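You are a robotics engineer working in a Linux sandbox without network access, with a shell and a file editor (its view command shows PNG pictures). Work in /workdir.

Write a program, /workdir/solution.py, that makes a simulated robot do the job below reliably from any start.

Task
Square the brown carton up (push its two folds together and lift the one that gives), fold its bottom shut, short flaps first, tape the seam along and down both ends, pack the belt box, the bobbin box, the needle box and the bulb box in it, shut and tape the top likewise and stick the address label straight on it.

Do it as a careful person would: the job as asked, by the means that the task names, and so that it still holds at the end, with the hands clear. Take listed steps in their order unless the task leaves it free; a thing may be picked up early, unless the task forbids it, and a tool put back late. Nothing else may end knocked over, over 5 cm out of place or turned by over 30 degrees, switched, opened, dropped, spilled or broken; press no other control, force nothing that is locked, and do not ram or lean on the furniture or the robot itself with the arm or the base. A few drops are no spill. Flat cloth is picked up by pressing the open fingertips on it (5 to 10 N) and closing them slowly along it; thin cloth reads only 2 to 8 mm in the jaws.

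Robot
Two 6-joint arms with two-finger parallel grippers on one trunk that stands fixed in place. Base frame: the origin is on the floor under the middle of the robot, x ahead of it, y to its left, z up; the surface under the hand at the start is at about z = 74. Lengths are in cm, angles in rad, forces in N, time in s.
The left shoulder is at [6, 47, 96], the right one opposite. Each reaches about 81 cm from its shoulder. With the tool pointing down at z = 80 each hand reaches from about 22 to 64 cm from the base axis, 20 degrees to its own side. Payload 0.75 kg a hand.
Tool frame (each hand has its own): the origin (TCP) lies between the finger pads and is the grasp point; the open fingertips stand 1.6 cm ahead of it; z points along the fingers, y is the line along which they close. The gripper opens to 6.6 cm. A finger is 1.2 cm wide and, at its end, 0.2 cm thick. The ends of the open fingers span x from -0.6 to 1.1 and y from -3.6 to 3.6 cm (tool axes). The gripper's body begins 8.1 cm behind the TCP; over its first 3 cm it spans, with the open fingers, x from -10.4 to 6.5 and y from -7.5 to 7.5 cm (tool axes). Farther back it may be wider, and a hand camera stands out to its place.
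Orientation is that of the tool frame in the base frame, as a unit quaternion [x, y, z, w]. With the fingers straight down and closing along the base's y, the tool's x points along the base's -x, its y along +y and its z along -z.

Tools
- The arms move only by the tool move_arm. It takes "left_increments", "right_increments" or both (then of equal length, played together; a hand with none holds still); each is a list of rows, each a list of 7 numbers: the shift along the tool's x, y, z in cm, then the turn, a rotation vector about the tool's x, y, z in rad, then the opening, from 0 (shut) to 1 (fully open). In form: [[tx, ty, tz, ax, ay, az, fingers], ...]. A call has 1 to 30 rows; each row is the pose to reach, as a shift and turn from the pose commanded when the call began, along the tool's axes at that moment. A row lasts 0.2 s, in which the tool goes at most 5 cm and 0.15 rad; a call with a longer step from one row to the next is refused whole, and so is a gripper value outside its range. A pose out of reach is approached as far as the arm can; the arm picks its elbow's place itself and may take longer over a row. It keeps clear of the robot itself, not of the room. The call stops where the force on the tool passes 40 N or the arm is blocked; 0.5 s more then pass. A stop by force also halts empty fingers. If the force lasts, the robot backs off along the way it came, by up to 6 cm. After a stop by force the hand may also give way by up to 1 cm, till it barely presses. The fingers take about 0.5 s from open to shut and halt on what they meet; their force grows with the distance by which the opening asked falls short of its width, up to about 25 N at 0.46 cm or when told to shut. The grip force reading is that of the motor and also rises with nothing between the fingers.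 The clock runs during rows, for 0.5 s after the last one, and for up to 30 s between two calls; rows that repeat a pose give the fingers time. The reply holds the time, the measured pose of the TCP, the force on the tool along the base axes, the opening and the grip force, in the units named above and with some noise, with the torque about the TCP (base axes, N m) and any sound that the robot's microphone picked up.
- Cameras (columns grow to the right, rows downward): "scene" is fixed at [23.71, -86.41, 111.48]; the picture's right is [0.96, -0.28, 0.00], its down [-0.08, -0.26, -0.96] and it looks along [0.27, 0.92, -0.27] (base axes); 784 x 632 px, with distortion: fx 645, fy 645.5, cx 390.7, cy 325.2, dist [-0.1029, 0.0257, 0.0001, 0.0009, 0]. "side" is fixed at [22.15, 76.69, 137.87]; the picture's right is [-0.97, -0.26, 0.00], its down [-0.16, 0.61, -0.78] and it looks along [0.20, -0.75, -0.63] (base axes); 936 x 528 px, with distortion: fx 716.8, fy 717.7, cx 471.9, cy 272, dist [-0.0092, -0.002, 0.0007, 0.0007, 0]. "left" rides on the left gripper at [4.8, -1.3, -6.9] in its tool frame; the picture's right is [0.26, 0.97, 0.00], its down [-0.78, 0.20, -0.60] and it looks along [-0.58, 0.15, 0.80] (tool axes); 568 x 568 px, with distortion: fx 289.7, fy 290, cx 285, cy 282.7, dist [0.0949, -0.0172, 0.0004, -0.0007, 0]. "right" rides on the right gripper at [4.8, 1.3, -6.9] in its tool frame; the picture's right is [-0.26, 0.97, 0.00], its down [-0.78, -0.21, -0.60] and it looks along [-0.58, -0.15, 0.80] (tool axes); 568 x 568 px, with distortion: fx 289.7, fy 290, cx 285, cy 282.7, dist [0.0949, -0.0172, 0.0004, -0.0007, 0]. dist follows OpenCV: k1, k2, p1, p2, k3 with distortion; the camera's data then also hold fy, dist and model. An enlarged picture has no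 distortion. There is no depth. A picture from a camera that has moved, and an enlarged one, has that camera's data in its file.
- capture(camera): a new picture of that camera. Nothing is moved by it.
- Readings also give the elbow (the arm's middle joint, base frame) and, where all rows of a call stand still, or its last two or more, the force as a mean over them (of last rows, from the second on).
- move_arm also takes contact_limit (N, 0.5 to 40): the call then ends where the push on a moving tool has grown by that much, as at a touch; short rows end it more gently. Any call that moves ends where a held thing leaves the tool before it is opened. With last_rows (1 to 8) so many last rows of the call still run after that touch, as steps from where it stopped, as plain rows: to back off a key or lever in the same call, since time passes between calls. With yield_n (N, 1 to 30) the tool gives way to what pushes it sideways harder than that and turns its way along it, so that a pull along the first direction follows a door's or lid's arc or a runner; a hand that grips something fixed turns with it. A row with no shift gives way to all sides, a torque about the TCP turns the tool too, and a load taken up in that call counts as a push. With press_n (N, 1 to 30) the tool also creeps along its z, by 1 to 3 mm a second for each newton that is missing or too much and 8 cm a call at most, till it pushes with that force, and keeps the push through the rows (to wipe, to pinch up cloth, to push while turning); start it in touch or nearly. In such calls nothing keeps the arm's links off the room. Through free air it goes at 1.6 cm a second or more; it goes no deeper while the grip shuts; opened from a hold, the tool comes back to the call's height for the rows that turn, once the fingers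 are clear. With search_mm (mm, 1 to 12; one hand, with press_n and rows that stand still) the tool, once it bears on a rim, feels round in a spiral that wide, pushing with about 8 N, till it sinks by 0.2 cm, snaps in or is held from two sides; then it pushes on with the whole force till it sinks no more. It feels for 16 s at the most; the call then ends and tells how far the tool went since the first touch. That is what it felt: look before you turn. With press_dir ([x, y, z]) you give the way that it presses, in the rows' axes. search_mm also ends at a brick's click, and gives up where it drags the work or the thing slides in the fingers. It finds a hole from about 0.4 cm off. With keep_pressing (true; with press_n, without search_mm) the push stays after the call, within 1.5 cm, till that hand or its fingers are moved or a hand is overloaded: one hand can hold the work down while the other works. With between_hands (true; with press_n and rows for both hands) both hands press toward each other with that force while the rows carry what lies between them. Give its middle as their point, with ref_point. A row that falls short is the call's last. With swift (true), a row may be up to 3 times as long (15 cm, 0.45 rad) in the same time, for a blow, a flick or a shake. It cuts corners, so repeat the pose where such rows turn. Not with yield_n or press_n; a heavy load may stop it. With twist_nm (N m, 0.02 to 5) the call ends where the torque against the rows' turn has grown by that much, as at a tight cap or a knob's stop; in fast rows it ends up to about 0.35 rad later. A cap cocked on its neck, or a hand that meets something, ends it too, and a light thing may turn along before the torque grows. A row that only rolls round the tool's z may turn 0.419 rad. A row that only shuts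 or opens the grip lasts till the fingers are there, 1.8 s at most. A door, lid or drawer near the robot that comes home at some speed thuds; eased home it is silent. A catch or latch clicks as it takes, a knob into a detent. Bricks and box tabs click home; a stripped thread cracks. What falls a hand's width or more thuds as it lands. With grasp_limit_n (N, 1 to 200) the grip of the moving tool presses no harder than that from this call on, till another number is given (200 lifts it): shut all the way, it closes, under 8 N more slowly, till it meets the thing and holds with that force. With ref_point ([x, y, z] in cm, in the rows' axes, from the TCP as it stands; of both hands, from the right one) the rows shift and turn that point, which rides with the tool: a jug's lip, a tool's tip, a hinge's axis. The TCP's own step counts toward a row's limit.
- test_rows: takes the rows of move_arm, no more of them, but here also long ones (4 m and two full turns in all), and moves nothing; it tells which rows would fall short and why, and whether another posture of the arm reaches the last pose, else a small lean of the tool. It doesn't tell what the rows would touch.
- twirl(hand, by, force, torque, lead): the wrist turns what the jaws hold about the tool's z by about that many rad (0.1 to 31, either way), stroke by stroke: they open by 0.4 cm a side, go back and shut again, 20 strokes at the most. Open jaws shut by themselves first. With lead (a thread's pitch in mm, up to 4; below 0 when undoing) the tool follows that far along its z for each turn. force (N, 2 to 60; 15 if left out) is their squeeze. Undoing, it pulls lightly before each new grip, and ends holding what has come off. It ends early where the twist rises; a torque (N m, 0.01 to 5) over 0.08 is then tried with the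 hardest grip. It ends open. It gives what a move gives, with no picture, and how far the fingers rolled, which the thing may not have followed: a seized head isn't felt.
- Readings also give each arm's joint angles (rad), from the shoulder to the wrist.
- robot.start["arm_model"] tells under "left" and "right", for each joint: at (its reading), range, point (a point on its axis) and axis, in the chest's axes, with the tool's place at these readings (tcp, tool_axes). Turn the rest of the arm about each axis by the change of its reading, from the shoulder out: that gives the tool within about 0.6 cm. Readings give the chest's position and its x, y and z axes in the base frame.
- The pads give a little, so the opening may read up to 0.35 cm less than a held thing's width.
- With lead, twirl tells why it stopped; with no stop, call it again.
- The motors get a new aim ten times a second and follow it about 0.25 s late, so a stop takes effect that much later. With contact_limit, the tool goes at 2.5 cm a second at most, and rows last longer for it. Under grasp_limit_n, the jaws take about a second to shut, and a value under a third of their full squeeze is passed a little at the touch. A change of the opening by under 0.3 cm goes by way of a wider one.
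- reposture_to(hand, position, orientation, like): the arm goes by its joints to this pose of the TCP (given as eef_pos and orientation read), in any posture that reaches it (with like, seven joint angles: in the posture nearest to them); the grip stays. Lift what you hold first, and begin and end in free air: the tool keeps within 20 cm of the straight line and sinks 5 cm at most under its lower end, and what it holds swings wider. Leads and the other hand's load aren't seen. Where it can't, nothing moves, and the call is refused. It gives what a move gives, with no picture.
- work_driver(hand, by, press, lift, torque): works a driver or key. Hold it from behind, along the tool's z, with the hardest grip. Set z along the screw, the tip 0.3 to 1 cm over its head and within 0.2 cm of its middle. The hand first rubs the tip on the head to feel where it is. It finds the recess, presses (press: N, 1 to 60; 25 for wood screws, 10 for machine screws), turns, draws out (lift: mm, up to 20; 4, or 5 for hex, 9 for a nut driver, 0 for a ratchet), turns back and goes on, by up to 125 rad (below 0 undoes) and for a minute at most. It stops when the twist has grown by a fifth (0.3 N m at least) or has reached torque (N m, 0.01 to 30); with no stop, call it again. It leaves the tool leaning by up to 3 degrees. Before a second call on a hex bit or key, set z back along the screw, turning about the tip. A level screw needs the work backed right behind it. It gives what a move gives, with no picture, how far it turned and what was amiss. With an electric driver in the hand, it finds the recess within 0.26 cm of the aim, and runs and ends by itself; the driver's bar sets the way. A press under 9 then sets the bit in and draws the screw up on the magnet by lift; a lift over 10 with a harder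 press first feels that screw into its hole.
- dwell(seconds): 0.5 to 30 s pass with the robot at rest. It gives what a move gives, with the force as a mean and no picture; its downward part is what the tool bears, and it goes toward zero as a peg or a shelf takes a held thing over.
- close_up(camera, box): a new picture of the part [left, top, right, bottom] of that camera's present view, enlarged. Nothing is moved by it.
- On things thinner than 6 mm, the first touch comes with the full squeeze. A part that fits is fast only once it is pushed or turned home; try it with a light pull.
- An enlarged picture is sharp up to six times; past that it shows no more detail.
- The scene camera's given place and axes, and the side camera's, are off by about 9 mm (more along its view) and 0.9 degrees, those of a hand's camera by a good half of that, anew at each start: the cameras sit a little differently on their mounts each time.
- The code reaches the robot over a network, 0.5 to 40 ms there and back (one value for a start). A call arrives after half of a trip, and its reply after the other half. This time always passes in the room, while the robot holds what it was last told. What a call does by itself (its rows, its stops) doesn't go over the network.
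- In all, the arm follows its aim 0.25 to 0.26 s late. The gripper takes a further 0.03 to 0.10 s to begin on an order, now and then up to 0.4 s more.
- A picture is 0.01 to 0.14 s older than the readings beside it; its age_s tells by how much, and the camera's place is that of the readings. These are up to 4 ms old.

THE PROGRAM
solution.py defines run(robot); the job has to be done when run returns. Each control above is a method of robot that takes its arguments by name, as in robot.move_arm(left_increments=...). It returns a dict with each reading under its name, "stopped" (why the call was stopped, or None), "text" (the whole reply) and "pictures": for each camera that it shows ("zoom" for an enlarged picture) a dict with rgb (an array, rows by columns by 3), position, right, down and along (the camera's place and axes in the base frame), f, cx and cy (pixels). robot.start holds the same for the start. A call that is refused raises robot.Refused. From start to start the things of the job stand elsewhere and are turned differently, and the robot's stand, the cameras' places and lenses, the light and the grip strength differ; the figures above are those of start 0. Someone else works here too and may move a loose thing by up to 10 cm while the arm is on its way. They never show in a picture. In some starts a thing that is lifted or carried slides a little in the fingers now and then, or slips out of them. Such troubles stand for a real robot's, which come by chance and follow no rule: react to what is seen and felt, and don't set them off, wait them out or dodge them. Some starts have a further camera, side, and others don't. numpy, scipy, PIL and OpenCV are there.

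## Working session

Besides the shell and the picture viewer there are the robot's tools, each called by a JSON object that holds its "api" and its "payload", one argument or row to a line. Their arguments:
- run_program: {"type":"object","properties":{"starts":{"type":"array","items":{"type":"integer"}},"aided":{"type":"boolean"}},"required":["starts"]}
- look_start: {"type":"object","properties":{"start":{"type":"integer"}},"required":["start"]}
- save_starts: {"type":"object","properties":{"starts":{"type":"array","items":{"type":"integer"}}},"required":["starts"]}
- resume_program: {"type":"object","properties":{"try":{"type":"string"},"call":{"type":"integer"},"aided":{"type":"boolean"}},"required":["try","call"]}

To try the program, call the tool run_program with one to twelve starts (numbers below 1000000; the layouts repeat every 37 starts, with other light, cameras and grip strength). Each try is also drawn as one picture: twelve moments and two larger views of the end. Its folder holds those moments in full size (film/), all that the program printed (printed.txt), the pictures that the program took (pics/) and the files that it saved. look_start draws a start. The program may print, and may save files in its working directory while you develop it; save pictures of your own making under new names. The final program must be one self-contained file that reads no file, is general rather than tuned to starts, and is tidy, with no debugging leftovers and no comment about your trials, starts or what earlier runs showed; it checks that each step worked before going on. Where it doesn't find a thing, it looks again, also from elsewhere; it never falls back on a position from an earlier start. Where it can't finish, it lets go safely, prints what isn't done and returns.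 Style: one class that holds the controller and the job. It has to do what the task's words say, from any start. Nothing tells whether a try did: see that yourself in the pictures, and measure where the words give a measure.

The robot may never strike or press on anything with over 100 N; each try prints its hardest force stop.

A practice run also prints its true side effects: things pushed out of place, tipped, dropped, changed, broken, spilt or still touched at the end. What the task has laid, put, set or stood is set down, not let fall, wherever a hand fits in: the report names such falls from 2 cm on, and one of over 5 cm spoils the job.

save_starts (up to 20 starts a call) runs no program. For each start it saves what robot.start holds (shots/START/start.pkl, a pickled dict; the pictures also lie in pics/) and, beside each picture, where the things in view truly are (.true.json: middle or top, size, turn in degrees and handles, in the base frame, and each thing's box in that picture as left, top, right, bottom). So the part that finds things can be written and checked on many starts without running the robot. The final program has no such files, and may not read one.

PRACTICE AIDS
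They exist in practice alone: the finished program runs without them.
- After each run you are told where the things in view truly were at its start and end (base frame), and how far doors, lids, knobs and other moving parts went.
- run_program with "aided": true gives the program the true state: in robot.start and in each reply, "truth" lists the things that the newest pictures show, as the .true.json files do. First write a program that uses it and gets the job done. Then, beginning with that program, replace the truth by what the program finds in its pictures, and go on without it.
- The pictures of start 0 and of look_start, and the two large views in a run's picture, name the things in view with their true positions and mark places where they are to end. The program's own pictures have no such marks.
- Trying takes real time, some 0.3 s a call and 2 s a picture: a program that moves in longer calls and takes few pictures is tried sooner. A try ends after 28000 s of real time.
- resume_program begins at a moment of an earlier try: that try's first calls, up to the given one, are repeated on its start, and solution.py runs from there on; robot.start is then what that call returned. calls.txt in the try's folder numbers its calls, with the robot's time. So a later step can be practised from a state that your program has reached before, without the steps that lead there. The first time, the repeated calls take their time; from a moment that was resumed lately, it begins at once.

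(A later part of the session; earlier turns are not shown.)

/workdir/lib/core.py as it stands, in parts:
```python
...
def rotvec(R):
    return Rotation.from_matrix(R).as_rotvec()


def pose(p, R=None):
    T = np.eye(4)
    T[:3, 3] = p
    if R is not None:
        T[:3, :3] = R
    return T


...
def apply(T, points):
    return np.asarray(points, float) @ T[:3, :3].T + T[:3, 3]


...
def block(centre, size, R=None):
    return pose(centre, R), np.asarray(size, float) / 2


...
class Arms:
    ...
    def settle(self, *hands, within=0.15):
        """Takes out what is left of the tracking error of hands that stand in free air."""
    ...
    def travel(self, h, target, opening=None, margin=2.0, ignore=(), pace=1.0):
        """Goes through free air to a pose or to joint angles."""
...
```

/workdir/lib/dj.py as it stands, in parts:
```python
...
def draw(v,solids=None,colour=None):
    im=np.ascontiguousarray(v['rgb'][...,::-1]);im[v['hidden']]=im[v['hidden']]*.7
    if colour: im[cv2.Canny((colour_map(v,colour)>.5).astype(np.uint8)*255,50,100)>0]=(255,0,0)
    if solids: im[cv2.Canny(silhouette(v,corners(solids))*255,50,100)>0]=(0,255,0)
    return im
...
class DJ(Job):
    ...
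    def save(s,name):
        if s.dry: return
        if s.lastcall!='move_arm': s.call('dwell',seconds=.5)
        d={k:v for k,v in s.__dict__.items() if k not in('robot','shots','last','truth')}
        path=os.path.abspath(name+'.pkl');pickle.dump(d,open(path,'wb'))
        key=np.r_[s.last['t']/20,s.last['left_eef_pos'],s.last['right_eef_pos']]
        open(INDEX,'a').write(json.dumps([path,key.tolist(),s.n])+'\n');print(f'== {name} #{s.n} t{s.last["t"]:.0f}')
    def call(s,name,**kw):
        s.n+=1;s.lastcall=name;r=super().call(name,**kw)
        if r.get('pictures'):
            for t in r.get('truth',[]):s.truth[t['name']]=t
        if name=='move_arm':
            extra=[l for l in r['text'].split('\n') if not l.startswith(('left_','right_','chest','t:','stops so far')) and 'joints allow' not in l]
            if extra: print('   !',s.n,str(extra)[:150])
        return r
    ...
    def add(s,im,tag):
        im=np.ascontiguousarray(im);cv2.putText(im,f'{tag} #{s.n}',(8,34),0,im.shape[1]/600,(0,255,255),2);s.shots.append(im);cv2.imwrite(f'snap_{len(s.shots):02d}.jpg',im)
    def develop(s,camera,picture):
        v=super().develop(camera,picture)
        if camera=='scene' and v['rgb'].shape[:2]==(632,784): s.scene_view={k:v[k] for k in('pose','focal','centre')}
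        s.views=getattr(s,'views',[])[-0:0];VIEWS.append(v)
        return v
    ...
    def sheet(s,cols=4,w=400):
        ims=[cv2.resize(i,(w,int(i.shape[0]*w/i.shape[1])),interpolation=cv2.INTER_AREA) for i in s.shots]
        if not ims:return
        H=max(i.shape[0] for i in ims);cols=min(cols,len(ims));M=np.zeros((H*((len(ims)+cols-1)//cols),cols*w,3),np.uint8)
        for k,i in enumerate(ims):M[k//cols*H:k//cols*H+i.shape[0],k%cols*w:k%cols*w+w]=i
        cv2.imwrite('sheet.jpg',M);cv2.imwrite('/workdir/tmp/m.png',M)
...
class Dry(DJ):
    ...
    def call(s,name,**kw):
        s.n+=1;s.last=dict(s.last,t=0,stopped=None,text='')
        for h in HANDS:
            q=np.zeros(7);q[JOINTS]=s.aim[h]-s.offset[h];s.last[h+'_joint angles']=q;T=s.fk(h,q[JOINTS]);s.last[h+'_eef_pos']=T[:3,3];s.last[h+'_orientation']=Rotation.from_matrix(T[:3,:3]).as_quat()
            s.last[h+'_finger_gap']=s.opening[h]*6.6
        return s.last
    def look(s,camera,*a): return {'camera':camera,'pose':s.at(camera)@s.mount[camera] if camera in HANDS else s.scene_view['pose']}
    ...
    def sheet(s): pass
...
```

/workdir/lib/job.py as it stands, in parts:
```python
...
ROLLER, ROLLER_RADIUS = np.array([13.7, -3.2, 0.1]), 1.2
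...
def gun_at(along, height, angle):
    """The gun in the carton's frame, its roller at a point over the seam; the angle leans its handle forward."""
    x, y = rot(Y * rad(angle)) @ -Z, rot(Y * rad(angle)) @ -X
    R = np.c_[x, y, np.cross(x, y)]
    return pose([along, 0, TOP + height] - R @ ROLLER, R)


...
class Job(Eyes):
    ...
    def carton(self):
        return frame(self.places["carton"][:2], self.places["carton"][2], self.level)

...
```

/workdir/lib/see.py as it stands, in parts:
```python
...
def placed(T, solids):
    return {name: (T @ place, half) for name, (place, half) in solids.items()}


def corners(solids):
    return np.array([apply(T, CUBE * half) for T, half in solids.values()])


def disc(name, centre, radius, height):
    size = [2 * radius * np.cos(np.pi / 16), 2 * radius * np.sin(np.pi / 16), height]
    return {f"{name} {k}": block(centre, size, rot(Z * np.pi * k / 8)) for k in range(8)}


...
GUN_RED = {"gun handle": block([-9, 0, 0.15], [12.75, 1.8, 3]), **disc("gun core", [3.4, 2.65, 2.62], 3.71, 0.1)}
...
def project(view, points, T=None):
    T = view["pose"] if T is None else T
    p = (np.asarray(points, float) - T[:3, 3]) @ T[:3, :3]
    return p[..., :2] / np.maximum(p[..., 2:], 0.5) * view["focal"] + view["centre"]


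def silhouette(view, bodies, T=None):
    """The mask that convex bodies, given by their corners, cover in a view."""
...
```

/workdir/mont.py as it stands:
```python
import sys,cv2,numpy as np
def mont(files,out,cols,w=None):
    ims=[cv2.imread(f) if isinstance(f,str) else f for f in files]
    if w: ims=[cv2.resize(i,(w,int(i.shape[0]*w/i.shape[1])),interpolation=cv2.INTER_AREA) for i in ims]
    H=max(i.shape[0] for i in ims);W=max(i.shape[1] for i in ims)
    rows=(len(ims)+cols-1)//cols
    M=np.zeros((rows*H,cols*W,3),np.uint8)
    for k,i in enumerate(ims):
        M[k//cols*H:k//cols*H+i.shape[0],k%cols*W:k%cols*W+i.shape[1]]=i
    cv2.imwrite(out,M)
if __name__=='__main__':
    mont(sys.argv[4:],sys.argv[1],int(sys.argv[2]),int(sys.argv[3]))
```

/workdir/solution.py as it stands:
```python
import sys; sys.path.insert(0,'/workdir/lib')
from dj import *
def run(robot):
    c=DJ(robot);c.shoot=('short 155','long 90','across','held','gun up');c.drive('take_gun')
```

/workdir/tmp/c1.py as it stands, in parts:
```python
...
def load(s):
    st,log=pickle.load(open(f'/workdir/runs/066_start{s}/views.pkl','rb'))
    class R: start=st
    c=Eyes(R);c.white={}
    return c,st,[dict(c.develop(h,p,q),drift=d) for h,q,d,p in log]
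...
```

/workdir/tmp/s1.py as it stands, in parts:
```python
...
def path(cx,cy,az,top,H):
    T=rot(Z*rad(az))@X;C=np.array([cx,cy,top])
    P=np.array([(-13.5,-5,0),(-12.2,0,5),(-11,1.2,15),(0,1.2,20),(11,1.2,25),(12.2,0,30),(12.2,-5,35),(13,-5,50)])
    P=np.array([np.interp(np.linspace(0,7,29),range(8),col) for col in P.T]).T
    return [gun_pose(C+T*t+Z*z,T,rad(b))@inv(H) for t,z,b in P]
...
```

View /workdir/tmp/m.png

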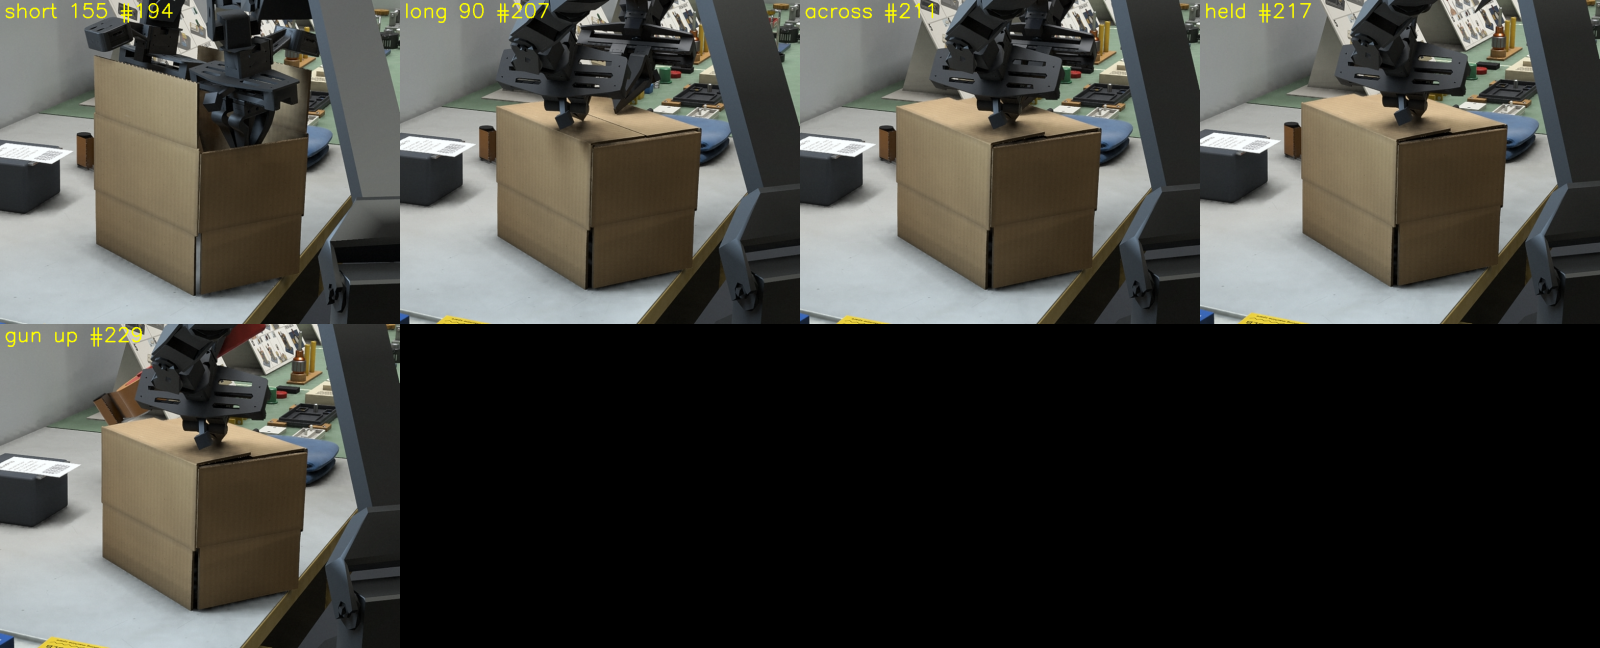

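```bash
cd /workdir
cat runs/065_start0/solution.py; cat runs/065_start0/printed.txt | cut -c1-220 | head -60; ls runs/076_start3 runs/076_start3/pics | head -70
```

```text
import sys; sys.path.insert(0,'/workdir/lib')
from dj import *
def run(robot):
    c=DJ(robot).setup('063_start0/gun')
    try: job(c)
    finally: c.sheet(4,400)
def job(c):
    K=c.true_carton(c.K);c.K=K;G=frame((43.7,-38.3),-13,76.9);c.cams=(('scene',(240,220,540,470)),);dry=isinstance(c.robot,Fake)
    H=c.H;H[:3,3]=[5.3,-2.0,4.5];T=K[:3,0];top=apply(K,[0,0,TOP]);rp=apply(H,ROLLER)
    def W(t,z,b,ft=0,fz=0): return c.loaded(RIGHT,gun_pose(top+T*t+Z*z,T,b)@inv(H),T*ft-Z*(fz-2),rp)
    est=lambda:apply(inv(K)@c.at(RIGHT)@H,ROLLER)-Z*TOP
    def roll(*ps,tag=None,speed=4):
        c.move(right=[W(*p) for p in ps],speed=speed,hold=0)
        if dry: print(ps[-1],c.worst(RIGHT,[gun_pose(top+T*ps[-1][0]+Z*ps[-1][1],T,ps[-1][2])@inv(H)],ignore=('carton',)));return
        print(np.round(ps[-1],1),'roller',est().round(1),'g',c.gap(RIGHT))
        if tag: c.snap(*c.cams,tag=tag,quiet=True);g=c.truth.get('red tape gun');print('      gun in tool',g and apply(inv(c.at(RIGHT)),g['centre']),g and g['tilt'],c.truth['brown carton']['centre'])
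    hold=lambda p,pitch,f:c.loaded(LEFT,tip(apply(K,p),lean(-90,pitch)),-Z*f)
    c.move(left=[hold([2,1.0,TOP+.5],34,2),hold([6,1.0,TOP+.5],34,2),hold([6,1.0,TOP+.5],34,12)])
    c.travel(RIGHT,W(-16,-1,-6),pace=.6,margin=1);c.settle(RIGHT);c.save('near')
    roll((-14,-5,-14),(-12.55,-5,-15),tag='touch')
    for f in(3,4.5,6): roll((-12.55,-5,-15,f))
    roll((-12.55,-3,-13,6));roll((-12.55,-1.5,-10,6),tag='wall');t0=est()[0]
    for z in np.arange(-.5,4,.7):
        roll((-12.55,z,-8,4))
        if est()[0]>t0+.8 or (dry and z>1): break
    t,_,z=est();t=max(t,-10)
    roll((t,z,-5,1,4),tag='over');z=est()[2]
    roll((t,z,-5,1.5,8));roll((-6,z,0,1.5,8));roll((-2,z,10,1.5,8),tag='-2');c.save('edge')
    c.move(left=[shift(tip(apply(K,[6,1,TOP]),lean(-90,34)),Z*2),hold([3,-6,TOP+2],30,0),hold([-1,-6,TOP+2],30,0),hold([-1,-6,TOP+.5],30,12)])
    for t in(2,6,10.5): roll((t,z,np.interp(t,[-2,10.5],[10,40]),1.5,8))
    c.snap(*c.cams,tag='top');c.save('top')
    roll((12,z,43,1.5,4),(14,z-.5,48,1,1),(14,z-3,58,0,0),tag='corner')
    roll((12.55,z-3,60,-6.5,0));roll((12.55,z-5,60,-6.5,1));roll((12.55,z-6.7,60,-6.5,1),tag='down')
    roll((12.55,z-6.7,50),(14,z-7.5,30),(20,z-7.5,30),tag='cut');roll((18,6,30),speed=8,tag='up');c.save('taped')
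    c.move(left=shift(c.goal(LEFT),Z*8));c.travel(RIGHT,shift(W(-5,12,10),-Y*22))
    for eye in([22,-9,14],[-22,-9,14]):
        q=c.viewpoint(LEFT,apply(K,eye),apply(K,[eye[0]*.3,0,3]))
        if q is not None: c.travel(LEFT,q,opening=1);c.snap('left',quiet=True)
    c.snap('scene')
carton [41.16 -6.51 79.3 ] 154.0
saved near at call 310
[-12.6  -5.  -15. ] roller [-12.8  -0.2  -4.9] g 2.17
      gun in tool [ 5.05 -1.82  5.32] 90 [34.5, -10.6, 79.2]
[-12.6  -5.  -15.    3. ] roller [-10.   -0.6  -4.3] g 2.17
[-12.6  -5.  -15.    4.5] roller [-9.1 -0.8 -4.3] g 2.17
[-12.6  -5.  -15.    6. ] roller [-8.1 -1.  -4. ] g 2.17
[-12.6  -3.  -13.    6. ] roller [-8.2 -1.2 -2.1] g 2.17
[-12.6  -1.5 -10.    6. ] roller [-8.2 -1.3 -0.7] g 2.17
      gun in tool [ 5.09 -1.92  5.27] 90 [34.5, -10.6, 79.2]
[-12.6  -0.5  -8.    4. ] roller [-9.5 -1.   0.1] g 2.17
[-12.6   0.2  -8.    4. ] roller [-9.6 -1.   1.5] g 2.17
[-12.6   0.9  -8.    4. ] roller [-9.6 -1.   2.4] g 2.17
[-12.6   1.6  -8.    4. ] roller [-9.7 -1.1  3.2] g 2.17
[-12.6   2.3  -8.    4. ] roller [-9.7 -1.   3.9] g 2.17
[-12.6   3.   -8.    4. ] roller [-9.7 -1.1  4.5] g 2.17
[-12.6   3.7  -8.    4. ] roller [-9.6 -1.   5.3] g 2.17
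[-9.6  5.3 -5.   1.   4. ] roller [-9.2  0.3  4.7] g 2.17
      gun in tool [ 5.07 -1.85  5.27] 89 [34.5, -10.6, 79.2]
[-9.6  4.7 -5.   1.5  8. ] roller [-9.2  0.8  3.1] g 2.17
[-6.   4.7  0.   1.5  8. ] roller [-4.9  0.8  3.3] g 2.17
[-2.   4.7 10.   1.5  8. ] roller [-0.3  1.   3.4] g 2.17
      gun in tool [ 5.23 -1.69  5.13] 88 [34.5, -10.6, 79.2]
saved edge at call 331
[ 2.   4.7 19.6  1.5  8. ] roller [3.8 0.8 3.3] g 2.17
[ 6.   4.7 29.2  1.5  8. ] roller [8.3 0.8 3.4] g 2.17
[10.5  4.7 40.   1.5  8. ] roller [12.9  0.7  3.1] g 2.17
   T top carton[41.2, -6.9, 79.2]y144.0t90 bbf:90 btf:85.8 fbf:90 ftf:90.3 ltf:90 lw:87.7 rtf:90.2 rw:87.7 pe gun[25.5, 0.5, 101.3]y-26.0t89
saved top at call 336
[14.   1.7 58.   0.   0. ] roller [14.  -0.6  3. ] g 2.17
      gun in tool [ 5.68 -1.2   4.68] 91 [41.2, -6.9, 79.2]
[12.6  1.7 60.  -6.5  0. ] roller [8.9 0.2 3.9] g 2.17
[12.6 -0.3 60.  -6.5  1. ] roller [9.1 0.2 1.7] g 2.17
[12.6 -2.  60.  -6.5  1. ] roller [ 8.8 -0.3  1.2] g 2.17
      gun in tool [ 5.5  -1.43  4.56] 90 [41.2, -6.9, 79.2]
[20.  -2.8 30. ] roller [20.2 -0.6 -1.5] g 2.2
      gun in tool [ 5.83 -1.3   4.91] 91 [41.2, -6.9, 79.2]
[18  6 30] roller [18.  -0.4  6.9] g 2.2
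      gun in tool [ 5.75 -1.14  4.95] 91 [41.2, -6.9, 79.2]
saved taped at call 346
   T  carton[36.7, -3.2, 79.2]y146.0t90 bbf:90 btf:72.3 fbf:90 ftf:49.6 ltf:88.7 lw:87.7 rtf:89.2 rw:87.7 pe gun[48.6, -31.7, 111.0]y-16.0t91
runs/076_start3:
calls.txt
film
film.png
fold_long_flaps.pkl
fold_short_flaps.pkl
pics
printed.txt
sheet.jpg
snap_01.jpg
snap_02.jpg
snap_03.jpg
snap_04.jpg
snap_05.jpg
solution.py
take_gun.pkl
to_work.pkl

runs/076_start3/pics:
193_scene.json
193_scene.png
194_left.json
194_left.png
195_right.json
195_right.png
201_scene.json
201_scene.png
202_left.json
202_left.png
203_right.json
203_right.png
207_scene.json
207_scene.png
208_left.json
208_left.png
209_right.json
209_right.png
215_scene.json
215_scene.png
216_left.json
216_left.png
217_right.json
217_right.png
222_scene.json
222_scene.png
223_left.json
223_left.png
224_right.json
224_right.png
227_zoom.json
227_zoom.png
236_scene.json
236_scene.png
237_left.json
237_left.png
238_right.json
238_right.png
241_zoom.json
241_zoom.png
246_zoom.json
246_zoom.png
249_right.json
249_right.png
250_scene.json
250_scene.png
251_right.json
251_right.png
252_zoom.json
252_zoom.png
258_right.json
```

```bash
cd /workdir; cat runs/076_start3/printed.txt | cut -c1-220 | tail -40; python - <<'E'
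import json,glob
f=sorted(glob.glob('shots/3/pics/*scene.true.json'))[0]
d=json.load(open(f))
for t in (d if isinstance(d,list) else d.get('things',d)):
    print(t)
E
```

```text
resume /workdir/runs/073_start3/square_up.pkl 0.09
   work at [40. -9.] 145.0 1.3
   standing [38.7 -3.7 70.2 90.2  5.4  0.1  0.3  1.8]
carried #165 l: tip [33.6  2.  95.8] err [0.1 0.2 0.2] F [-0.  2.  5.] g 0.23 r: tip [ 45.6 -16.8  95.7] err [-0.1  0.1  0.1] F [1. 1. 6.] g 0.24
   standing [ 39.7  -7.4 121.2  91.9  -3.2   4.6   1.6   2.8]
   standing [ 39.6  -7.4 121.6  91.7  -2.2   0.    1.2   1.9]
carried #179 l: tip [30.4 -2.9 95.4] err [-0.2 -0.2 -0.2] F [ 10. -13.   5.] g 0.23 r: tip [ 49.  -15.3  95.7] err [-0.1  0.1  0.1] F [-3. -2.  4.] g 0.24
   standing [ 39.6  -9.  146.9  89.5  -0.9   0.    1.4  -0.9]
== to_work #185 t309
   standing [ 39.5  -9.  146.3  90.3  -0.2   2.   -0.4  -2.7]
short 155 #193 l: tip [31.9 -4.4 88.1] err [1.5 0.2 0.8] F [-4. 13.  0.] g 0.0 r: tip [ 47.7 -13.2  87.6] err [-0.9  1.4  0. ] F [-15.  -7.   2.] g 0.0
   T short 155 [36.1, -14.6, 86.6]y-33.0t90 lbf:152 rbf:153 rw:87
short free #196 l: tip [ 34.1  -5.4 100.1] err [ 0.   0.  -0.2] F [-1.  1. -7.] g 0.0 r: tip [ 45.1 -12.5  99.9] err [ 0.   0.2 -0.4] F [-7. -4. -5.] g 0.0
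== fold_short_flaps #196 t341
   standing [ 39.3  -7.9 147.2  90.1  90.    0.4  90.   -3.1]
long 90 #206 l: tip [40.7 -6.  92.5] err [ 0.4 -0.8  2.8] F [-5.  5. 14.] g 0.0 r: tip [ 38.2 -10.   92.5] err [0.8 0.6 1.9] F [ 4.  1. 16.] g 0.0
   T long 90 [36.4, -14.0, 86.6]y-36.0t90 bbf:91 fbf:91 ftf:3 lbf:94 rbf:95 rw:89
across #210 l: tip [37.3 -7.7 92.4] err [ 1.  -0.8  3.7] F [ 1. -1. 20.] g 0.0 r: tip [ 38.1 -10.   92.4] err [0.7 0.6 1.9] F [ 2.  0. 15.] g 0.0
   T across [36.4, -14.0, 86.6]y-36.0t90 bbf:87 fbf:91 ftf:3 lbf:106 rbf:102 rw:89
   standing [ 40.1  -8.3 142.5  90.2  90.   80.   90.   84.6]
held #216 l: tip [37.3 -7.8 92.4] err [ 0.9 -0.8  3.7] F [ 2.  1. 22.] g 0.0 r: tip [ 38.1 -21.1 104.2] err [ 0.1 -0.2  0.2] F [ 1. -1. -6.] g 6.6
   T held [36.4, -14.0, 86.6]y-36.0t90 bbf:87 fbf:91 ftf:3 lbf:107 rbf:103 rw:89
== fold_long_flaps #218 t378
gun grip #227 l: tip [37.3 -7.8 92.4] err [ 0.9 -0.8  3.7] F [ 1.  0. 21.] g 0.0 r: tip [ 50.8 -42.9  74.6] err [ 0.  -0.1 -0. ] F [ 0. -1.  4.] g 2.18
gun up #228 l: tip [37.3 -7.8 92.4] err [ 0.9 -0.8  3.7] F [ 0.  1. 21.] g 0.0 r: tip [ 50.6 -43.7  94.8] err [-0.1 -0.9 -0.8] F [  0.   0. -10.] g 2.17
   T gun up [36.4, -14.0, 86.6]y-36.0t90 bbf:87 fbf:91 ftf:3 lbf:107 rbf:103 rw:89
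== take_gun #230 t400
real 121s
{'name': 'brown carton', 'centre': [49.9, 3.3, 74.2], 'size': [22.0, 10.1, 0.4], 'yaw': -92.0, 'tilt': 0, 'foot_top_z': [74.0, 74.3], 'box': [337, 398, 396, 412]}
{'name': 'belt box', 'centre': [59.5, 30.8, 75.9], 'size': [11.0, 5.0, 3.0], 'yaw': -90.0, 'tilt': 0, 'foot_top_z': [74.4, 77.4], 'box': [217, 398, 291, 452]}
{'name': 'brown carton inside', 'top': [45.4, 3.5, 81.8], 'size': [20.8, 13.8], 'yaw': -92.0}
{'name': 'bobbin box', 'centre': [51.0, 30.7, 75.8], 'size': [9.5, 4.5, 2.8], 'yaw': -95.0, 'tilt': 0, 'foot_top_z': [74.4, 77.2], 'box': [271, 411, 339, 461]}
{'name': 'needle box', 'centre': [41.2, 35.8, 75.6], 'size': [7.0, 4.0, 2.4], 'yaw': -4.0, 'tilt': 0, 'foot_top_z': [74.4, 76.8], 'box': [319, 446, 381, 487]}
{'name': 'bulb box', 'centre': [40.8, 27.3, 76.1], 'size': [6.8, 3.4, 3.4], 'yaw': 1.0, 'tilt': 0, 'foot_top_z': [74.4, 77.8], 'box': [355, 417, 410, 458]}
{'name': 'address label', 'centre': [71.2, -20.6, 81.5], 'size': [7.6, 11.4, 0.0], 'yaw': -88.0, 'tilt': 0, 'foot_top_z': [81.4, 81.6], 'box': [321, 286, 386, 301]}
{'name': 'brown carton back bottom flap', 'centre': [40.6, -11.4, 75.1], 'handles': [[37.5, -14.9, 75.1]], 'moves': 'turns', 'axis': [-0.03, -1.0, 0.0], 'pivot': [44.4, -11.5, 75.1], 'now': 0.0, 'shut_open': [90.0, 0.0], 'box': [436, 339, 519, 382]}
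{'name': 'brown carton right bottom flap', 'centre': [40.9, -14.9, 74.4], 'handles': [[38.0, -12.4, 74.4]], 'moves': 'turns', 'axis': [0.03, 1.0, -0.03], 'pivot': [44.7, -15.0, 74.4], 'now': -0.0, 'shut_open': [90.0, 0.0], 'box': [488, 350, 514, 373]}
{'name': 'brown carton front bottom flap', 'centre': [41.0, 3.6, 74.2], 'handles': [[38.1, 7.2, 74.2]], 'moves': 'turns', 'axis': [0.03, 1.0, 0.0], 'pivot': [44.8, 3.5, 74.2], 'now': 0.0, 'shut_open': [90.0, 0.0], 'box': [396, 373, 491, 421]}
{'name': 'brown carton back wall', 'centre': [49.5, -11.6, 75.1], 'moves': 'turns', 'axis': [-1.0, 0.03, 0.0], 'pivot': [49.1, -22.6, 74.9], 'now': 178.0, 'shut_open': [90.0, 0.0], 'box': [382, 331, 483, 375]}
{'name': 'brown carton left bottom flap', 'centre': [41.5, 7.1, 74.8], 'handles': [[38.4, 4.8, 74.9]], 'moves': 'turns', 'axis': [-0.03, -1.0, 0.03], 'pivot': [45.3, 7.0, 74.8], 'now': 0.0, 'shut_open': [90.0, 0.0], 'box': [393, 374, 473, 417]}
{'name': 'brown carton right wall', 'centre': [49.4, -15.2, 74.4], 'moves': 'turns', 'axis': [-1.0, 0.03, 0.0], 'pivot': [49.6, -7.7, 74.3], 'now': 2.0, 'shut_open': [90.0, 0.0]}
{'name': 'brown carton left wall', 'centre': [50.0, 6.8, 74.8], 'moves': 'turns', 'axis': [-1.0, 0.03, 0.0], 'pivot': [49.8, -0.6, 74.9], 'now': 2.0, 'shut_open': [90.0, 0.0], 'box': [340, 365, 433, 409]}
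{'name': 'brown carton back top flap', 'centre': [58.3, -11.9, 75.1], 'handles': [[61.3, -12.0, 75.1]], 'moves': 'turns', 'axis': [0.03, 1.0, 0.0], 'pivot': [54.5, -11.8, 75.1], 'now': 0.0, 'shut_open': [90.0, 0.0], 'box': [346, 326, 433, 366]}
{'name': 'brown carton right top flap', 'centre': [57.8, -15.4, 74.4], 'handles': [[60.8, -15.5, 74.4]], 'moves': 'turns', 'axis': [-0.03, -1.0, 0.03], 'pivot': [54.0, -15.3, 74.4], 'now': -0.0, 'shut_open': [90.0, 0.0]}
```

```bash
cd /workdir; python - <<'E'
import json,glob
for s in (3,0):
  for f in sorted(glob.glob(f'shots/{s}/pics/*.true.json')):
    d=json.load(open(f))
    for t in (d if isinstance(d,list) else d.get('things',d)):
        if 'gun' in t['name'] : print(f,t)
E
cat > solution.py <<'E'
import sys; sys.path.insert(0,'/workdir/lib')
from dj import *
def run(robot):
    c=DJ(robot);K=c.carton();data=[]
    def shots(tag):
        v=c.scene_view;centre=apply(c.at(RIGHT)@c.held,[4,0,0]);uv=project(v,centre);r=18*v['focal'][0]/np.linalg.norm(v['pose'][:3,3]-centre)
        uv=np.clip(uv,[r,r],[783-r,631-r]);c.truth={}
        z=c.develop('scene',c.call('close_up',camera='scene',box=[int(uv[0]-r),int(uv[1]-r),int(uv[0]+r),int(uv[1]+r)])['pictures']['zoom'])
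        vs=[z,c.look(RIGHT),c.look(LEFT)];g=c.truth.get('red tape gun')
        data.append((tag,vs,c.at(RIGHT),c.held,g));print(tag,g and {k:g[k] for k in g if k!='box'},'in tool',g and apply(inv(c.at(RIGHT)),g['centre']),'model',apply(c.held,[0,1.5,0]))
        for v in vs: c.add(draw(v,placed(c.at(RIGHT)@c.held,GUN_RED)),tag)
    shots('up')
    for tag,at in (('far',(-17,2,0)),('wall',(-15.5,-3,-20))):
        c.travel(RIGHT,K@gun_at(*at)@inv(c.held),pace=.6,margin=1);c.settle(RIGHT);shots(tag)
    pickle.dump(data,open('gun_views.pkl','wb'));c.sheet(3,520);c.stage-=0;c.save('near')
E
```

```text
(no output)
```

{"api": "resume_program", "payload": {
  "try": "076_start3",
  "call": 230,
  "aided": true
}}

```text
start 3: the program ran to its end; ended at 419 s after 19 calls; force stops 0; side effects: pk carton front bottom is still touched; pk gun is still touched; pk carton back bottom is still touched; picture: runs/077_start3/film.png
truly, at the start (base frame, cm): brown carton middle [49.9, 3.3, 74.2], turned -92.0 degrees; belt box middle [59.5, 30.8, 75.9], turned -90.0 degrees; brown carton inside top [45.4, 3.5, 81.8], turned -92.0 degrees; bobbin box middle [51.0, 30.7, 75.8], turned -95.0 degrees; needle box middle [41.2, 35.8, 75.6], turned -4.0 degrees; bulb box middle [40.8, 27.3, 76.1], turned 1.0 degrees; address label middle [71.2, -20.6, 81.5], turned -88.0 degrees; brown carton back bottom flap middle [40.6, -11.4, 75.1], turned to 0.0 degrees (shut 90.0, open 0.0); brown carton right bottom flap middle [40.9, -14.9, 74.4], turned to -0.0 degrees (shut 90.0, open 0.0); brown carton front bottom flap middle [41.0, 3.6, 74.2], turned to 0.0 degrees (shut 90.0, open 0.0); brown carton back wall middle [49.5, -11.6, 75.1], turned to 178.0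 degrees (shut 90.0, open 0.0); brown carton left bottom flap middle [41.5, 7.1, 74.8], turned to 0.0 degrees (shut 90.0, open 0.0); brown carton right wall middle [49.4, -15.2, 74.4], turned to 2.0 degrees (shut 90.0, open 0.0); brown carton left wall middle [50.0, 6.8, 74.8], turned to 2.0 degrees (shut 90.0, open 0.0); brown carton back top flap middle [58.3, -11.9, 75.1], turned to 0.0 degrees (shut 90.0, open 0.0); brown carton right top flap middle [57.8, -15.4, 74.4], turned to -0.0 degrees (shut 90.0, open 0.0)
truly, at the end (base frame, cm): brown carton middle [36.3, -14.1, 86.6], turned -36.0 degrees; belt box middle [59.5, 30.8, 75.9], turned -90.0 degrees; brown carton inside top [40.8, -7.8, 91.1], turned -36.0 degrees; bobbin box middle [51.0, 30.7, 75.8], turned -95.0 degrees; needle box middle [41.2, 35.8, 75.6], turned -4.0 degrees; bulb box middle [40.8, 27.3, 76.1], turned 1.0 degrees; address label middle [71.2, -20.6, 81.5], turned -88.0 degrees; brown carton left bottom flap middle [34.8, -3.5, 90.2], turned to 107.0 degrees (shut 90.0, open 0.0); brown carton front bottom flap middle [38.6, -11.0, 91.6], turned to 91.3 degrees (shut 90.0, open 0.0); brown carton back bottom flap middle [43.2, -4.8, 91.9], turned to 87.3 degrees (shut 90.0, open 0.0); red tape gun middle [60.6, -21.8, 99.6], turned 123.0 degrees; brown carton left wall middle [31.9, -1.3, 86.6], turned to 89.4 degrees (shut 90.0, open 0.0); brown carton back wall middle [45.5, -1.7, 86.6], turned to 90.6 degrees (shut 90.0, open 0.0); brown carton right bottom flap middle [47.0, -12.2, 90.5], turned to 103.0 degrees (shut 90.0, open 0.0); brown carton right wall middle [50.0, -14.4, 86.6], turned to 89.4 degrees (shut 90.0, open 0.0); brown carton left top flap middle [31.8, -1.2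, 78.1], turned to -1.3 degrees (shut 90.0, open 0.0)
truly, parts that move: brown carton back bottom flap turns from 90 (shut) to 0 (open) degrees: 0 at the start, -1.4 to 90.6 on the way, 87.3 at the end; brown carton right bottom flap turns from 90 (shut) to 0 (open) degrees: -0 at the start, -1.4 to 156.1 on the way, 103 at the end; brown carton front bottom flap turns from 90 (shut) to 0 (open) degrees: 0 at the start, -1.5 to 91.3 on the way, 91.3 at the end; brown carton back wall turns from 90 (shut) to 0 (open) degrees: 178 at the start, 88.3 to 178 on the way, 90.6 at the end; brown carton left bottom flap turns from 90 (shut) to 0 (open) degrees: 0 at the start, -1.4 to 152.6 on the way, 107 at the end; brown carton right wall turns from 90 (shut) to 0 (open) degrees: 2 at the start, 2 to 91.7 on the way, 89.4 at the end; brown carton left wall turns from 90 (shut) to 0 (open) degrees: 2 at the start, 2 to 91.7 on the way, 89.4 at the end; brown carton back top flap turns from 90 (shut) to 0 (open) degrees: 0 at the start, 0 to 0.8 on the way, 0.2 at the end
resume /workdir/runs/076_start3/take_gun.pkl 0.08
up {'name': 'red tape gun', 'centre': [57.0, -40.0, 93.6], 'size': [30.7, 12.5, 5.8], 'yaw': 11.0, 'tilt': 34, 'foot_top_z': [82.5, 104.7], 'handles': [[49.8, -43.2, 98.8]]} in tool [ 7.  -2.3  3.1] model [ 4.7 -1.5  4.3]
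far {'name': 'red tape gun', 'centre': [58.6, -20.2, 106.9], 'size': [30.7, 12.5, 5.8], 'yaw': 50.0, 'tilt': 97, 'foot_top_z': [91.3, 122.5], 'handles': [[56.5, -20.0, 116.2]]} in tool [ 3.7 -1.8  5.8] model [ 4.7 -1.5  4.3]
wall {'name': 'red tape gun', 'centre': [60.6, -21.8, 99.5], 'size': [30.7, 12.5, 5.8], 'yaw': 123.0, 'tilt': 96, 'foot_top_z': [82.7, 116.3], 'handles': [[61.2, -23.6, 108.8]]} in tool [ 3.6 -1.8  5.7] model [ 4.7 -1.5  4.3]
== near #249 t419
```

View /workdir/tmp/m.png

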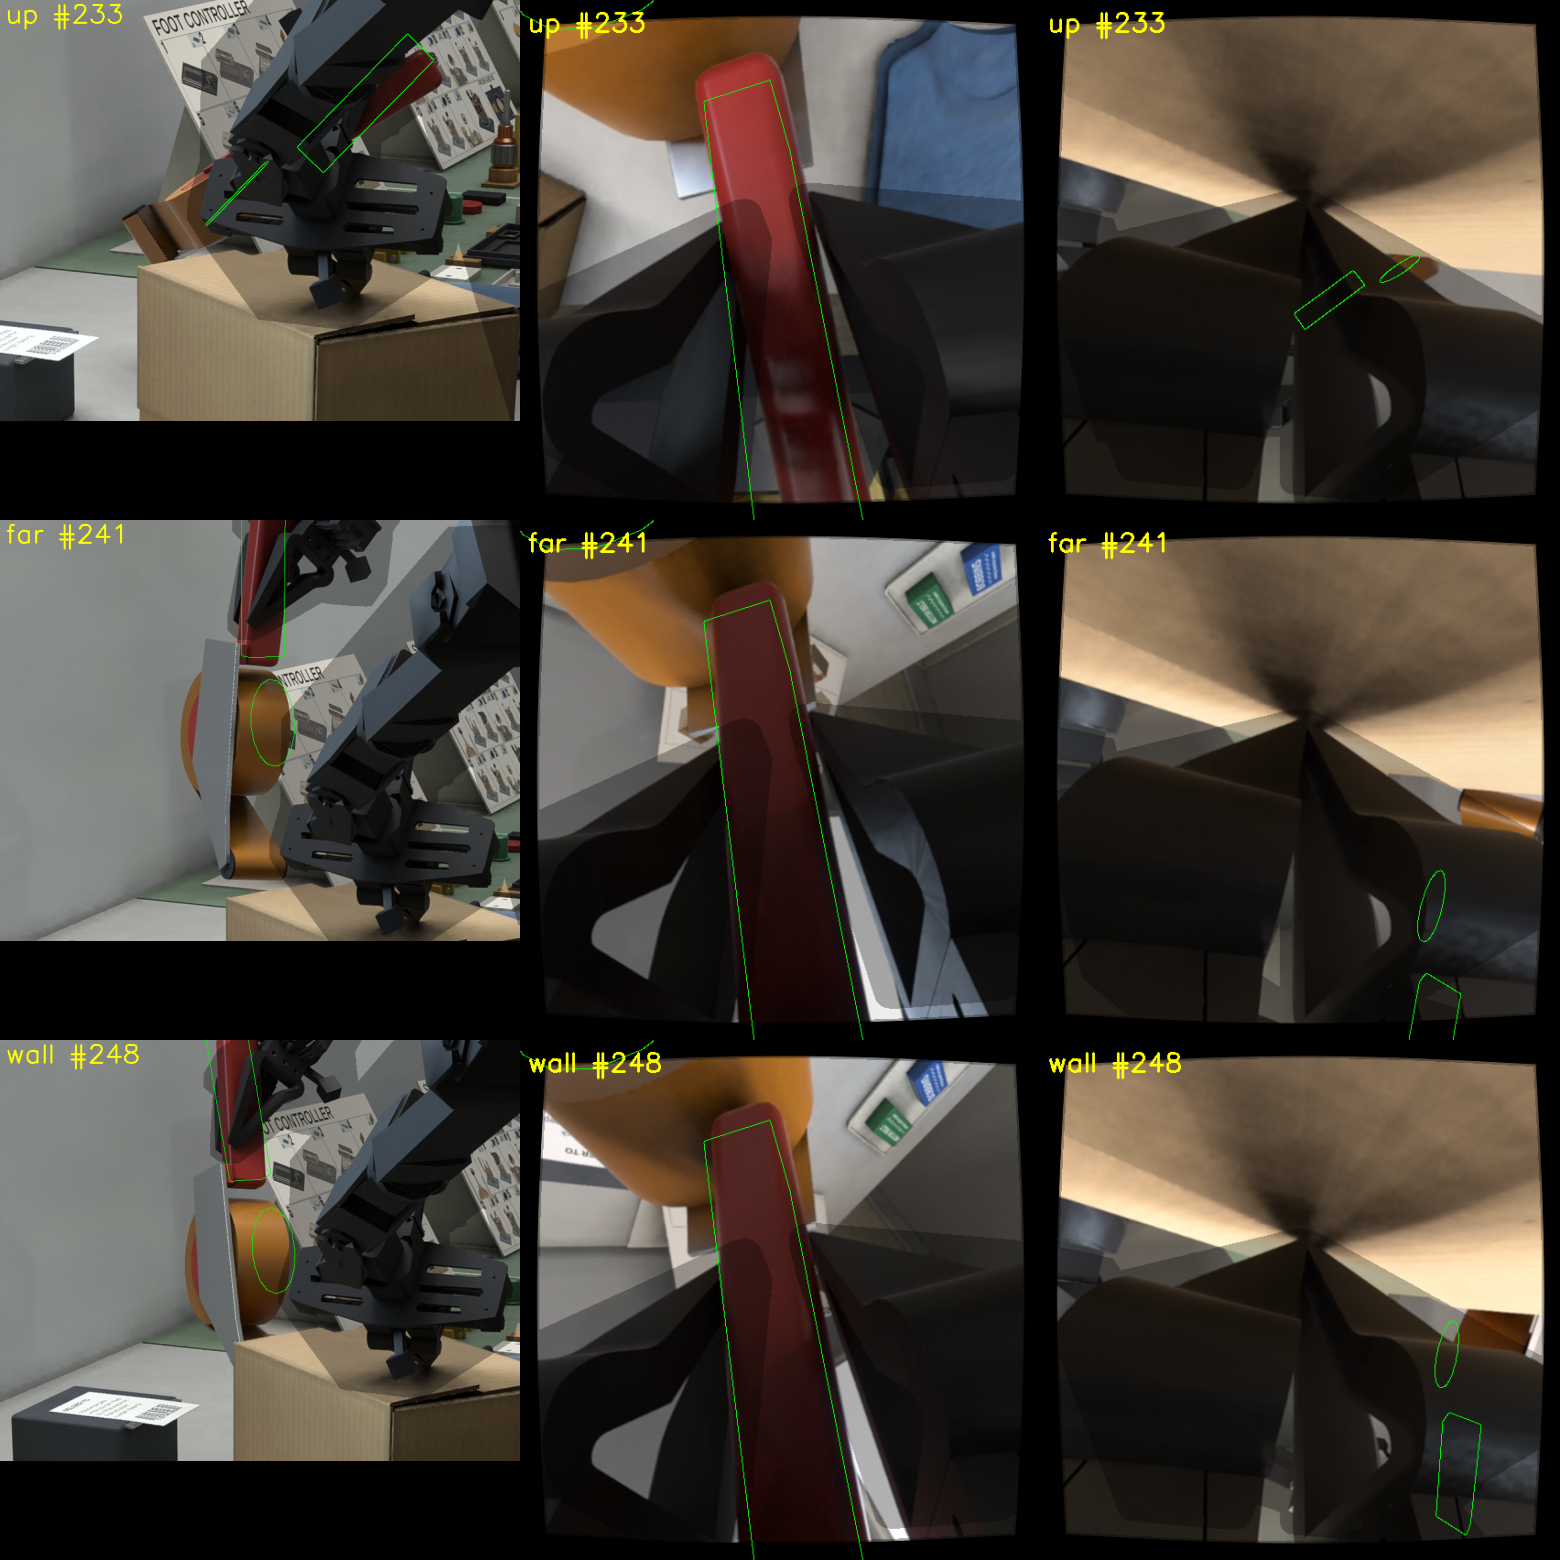

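```bash
cd /workdir; cat > tmp/g1.py <<'E'
import sys; sys.path.insert(0,'/workdir/lib')
from dj import *
np.set_printoptions(precision=2)
data=pickle.load(open('runs/077_start3/gun_views.pkl','rb'))
def true_gun(g,guess):
    def T(x): return guess@pose(x[:3],rot(x[3:]))
    def r(x):
        G=T(x);return np.r_[apply(G,[0,1.5,0])-g['centre'],apply(G,[-9.5,0,0])-g['handles'][0],(np.degrees(np.arccos(G[2,2]))-g['tilt'])*.2,(np.abs(G[2,:3])@[15.35,6.25,2.9]*2-np.diff(g['foot_top_z']))*.5,x[3:]*.05]
    s=least_squares(r,np.zeros(6));return T(s.x),np.abs(s.fun).max()
ims=[]
for tag,vs,T,H,g in data:
    G,res=true_gun(g,T@H);Ht=inv(T)@G
    print(tag,'res',round(res,2),'rot',np.degrees(rotvec(inv(H)[:3,:3]@Ht[:3,:3])),'tip in gun',apply(inv(Ht),[0,0,TIP]),'roller in tool',apply(Ht,ROLLER),apply(H,ROLLER))
    S={**GUN_RED,**disc('roll',[3.4,2.65,.15],5.4,4.9),'roller':block(ROLLER,[2.4,2.4,4.9])}
    for v in vs[:2]:
        im=np.ascontiguousarray(v['rgb'][...,::-1])
        for pre in('gun handle','gun core','roll ','roller'):
            im[cv2.Canny(silhouette(v,corners({k:s for k,s in placed(G,S).items() if k.startswith(pre)}))*255,50,100)>0]=(0,255,0)
        ims.append(cv2.resize(im,(530,530)))
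cv2.imwrite('tmp/m.png',np.vstack([np.hstack(ims[0::2]),np.hstack(ims[1::2])]))
E
python tmp/g1.py
```

```text
up res 0.07 rot [ -1.71 -13.57   1.51] tip in gun [-6.67 -0.55 -2.87] roller in tool [18.44  1.96 10.93] [13.75  3.2  14.52]
far res 0.08 rot [3.98 7.23 1.02] tip in gun [-5.63 -0.2  -0.7 ] roller in tool [11.32  2.62 17.36] [13.75  3.2  14.52]
wall res 0.06 rot [1.01 7.07 1.63] tip in gun [-5.48 -0.14 -0.64] roller in tool [11.37  2.5  17.17] [13.75  3.2  14.52]
```

View /workdir/tmp/m.png

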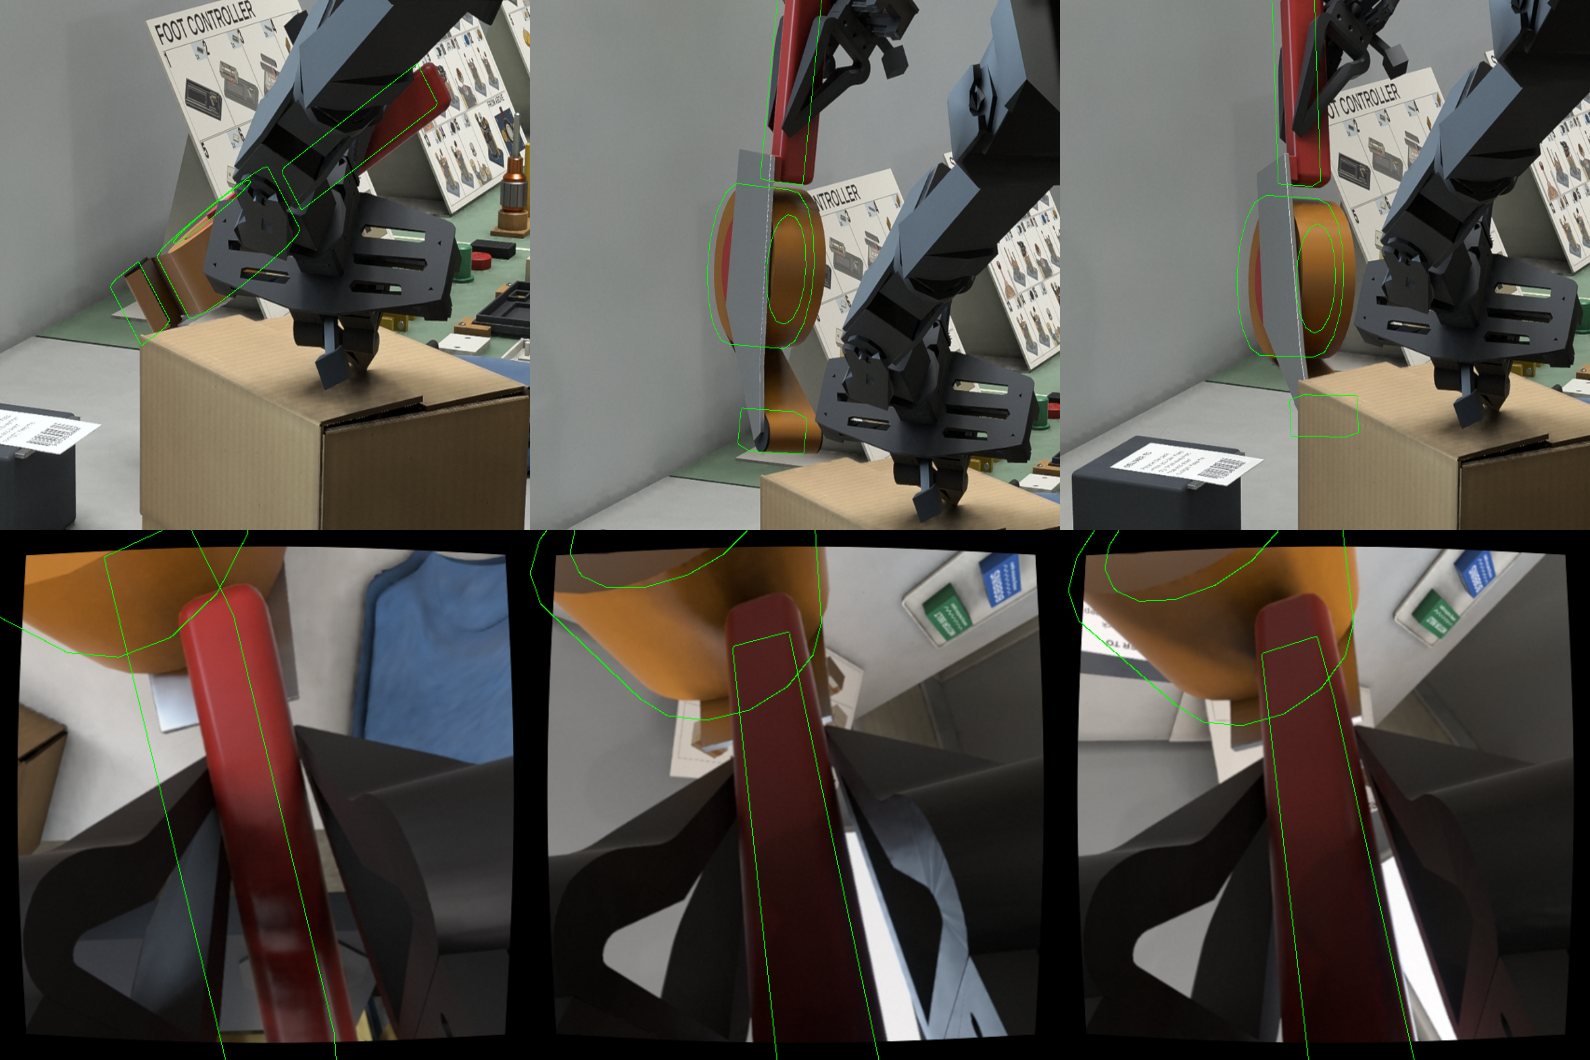

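```bash
cd /workdir; ls runs/063_start0 runs/065_start0 runs/057_start0 | tr '\n' ' '; python mont.py tmp/m.png 3 520 $(ls runs/063_start0/snap_*.jpg | tail -2) $(ls runs/065_start0/snap_*.jpg | tail -2) $(ls runs/057_start0/snap_*.jpg | tail -2)
```

```text
runs/057_start0: calls.txt cut.pkl film film.png log.pkl pics printed.txt solution.py taped.pkl wall.pkl  runs/063_start0: back.pkl calls.txt film film.png gun.pkl log.pkl pics printed.txt solution.py taped.pkl  runs/065_start0: calls.txt edge.pkl film film.png log.pkl near.pkl pics printed.txt solution.py taped.pkl top.pkl ls: cannot access 'runs/063_start0/snap_*.jpg': No such file or directory
ls: cannot access 'runs/065_start0/snap_*.jpg': No such file or directory
ls: cannot access 'runs/057_start0/snap_*.jpg': No such file or directory
Traceback (most recent call last):
  File "/workdir/mont.py", line 12, in <module>
    mont(sys.argv[4:],sys.argv[1],int(sys.argv[2]),int(sys.argv[3]))
    ~~~~^^^^^^^^^^^^^^^^^^^^^^^^^^^^^^^^^^^^^^^^^^^^^^^^^^^^^^^^^^^^
  File "/workdir/mont.py", line 5, in mont
    H=max(i.shape[0] for i in ims);W=max(i.shape[1] for i in ims)
ValueError: max() iterable argument is empty
```

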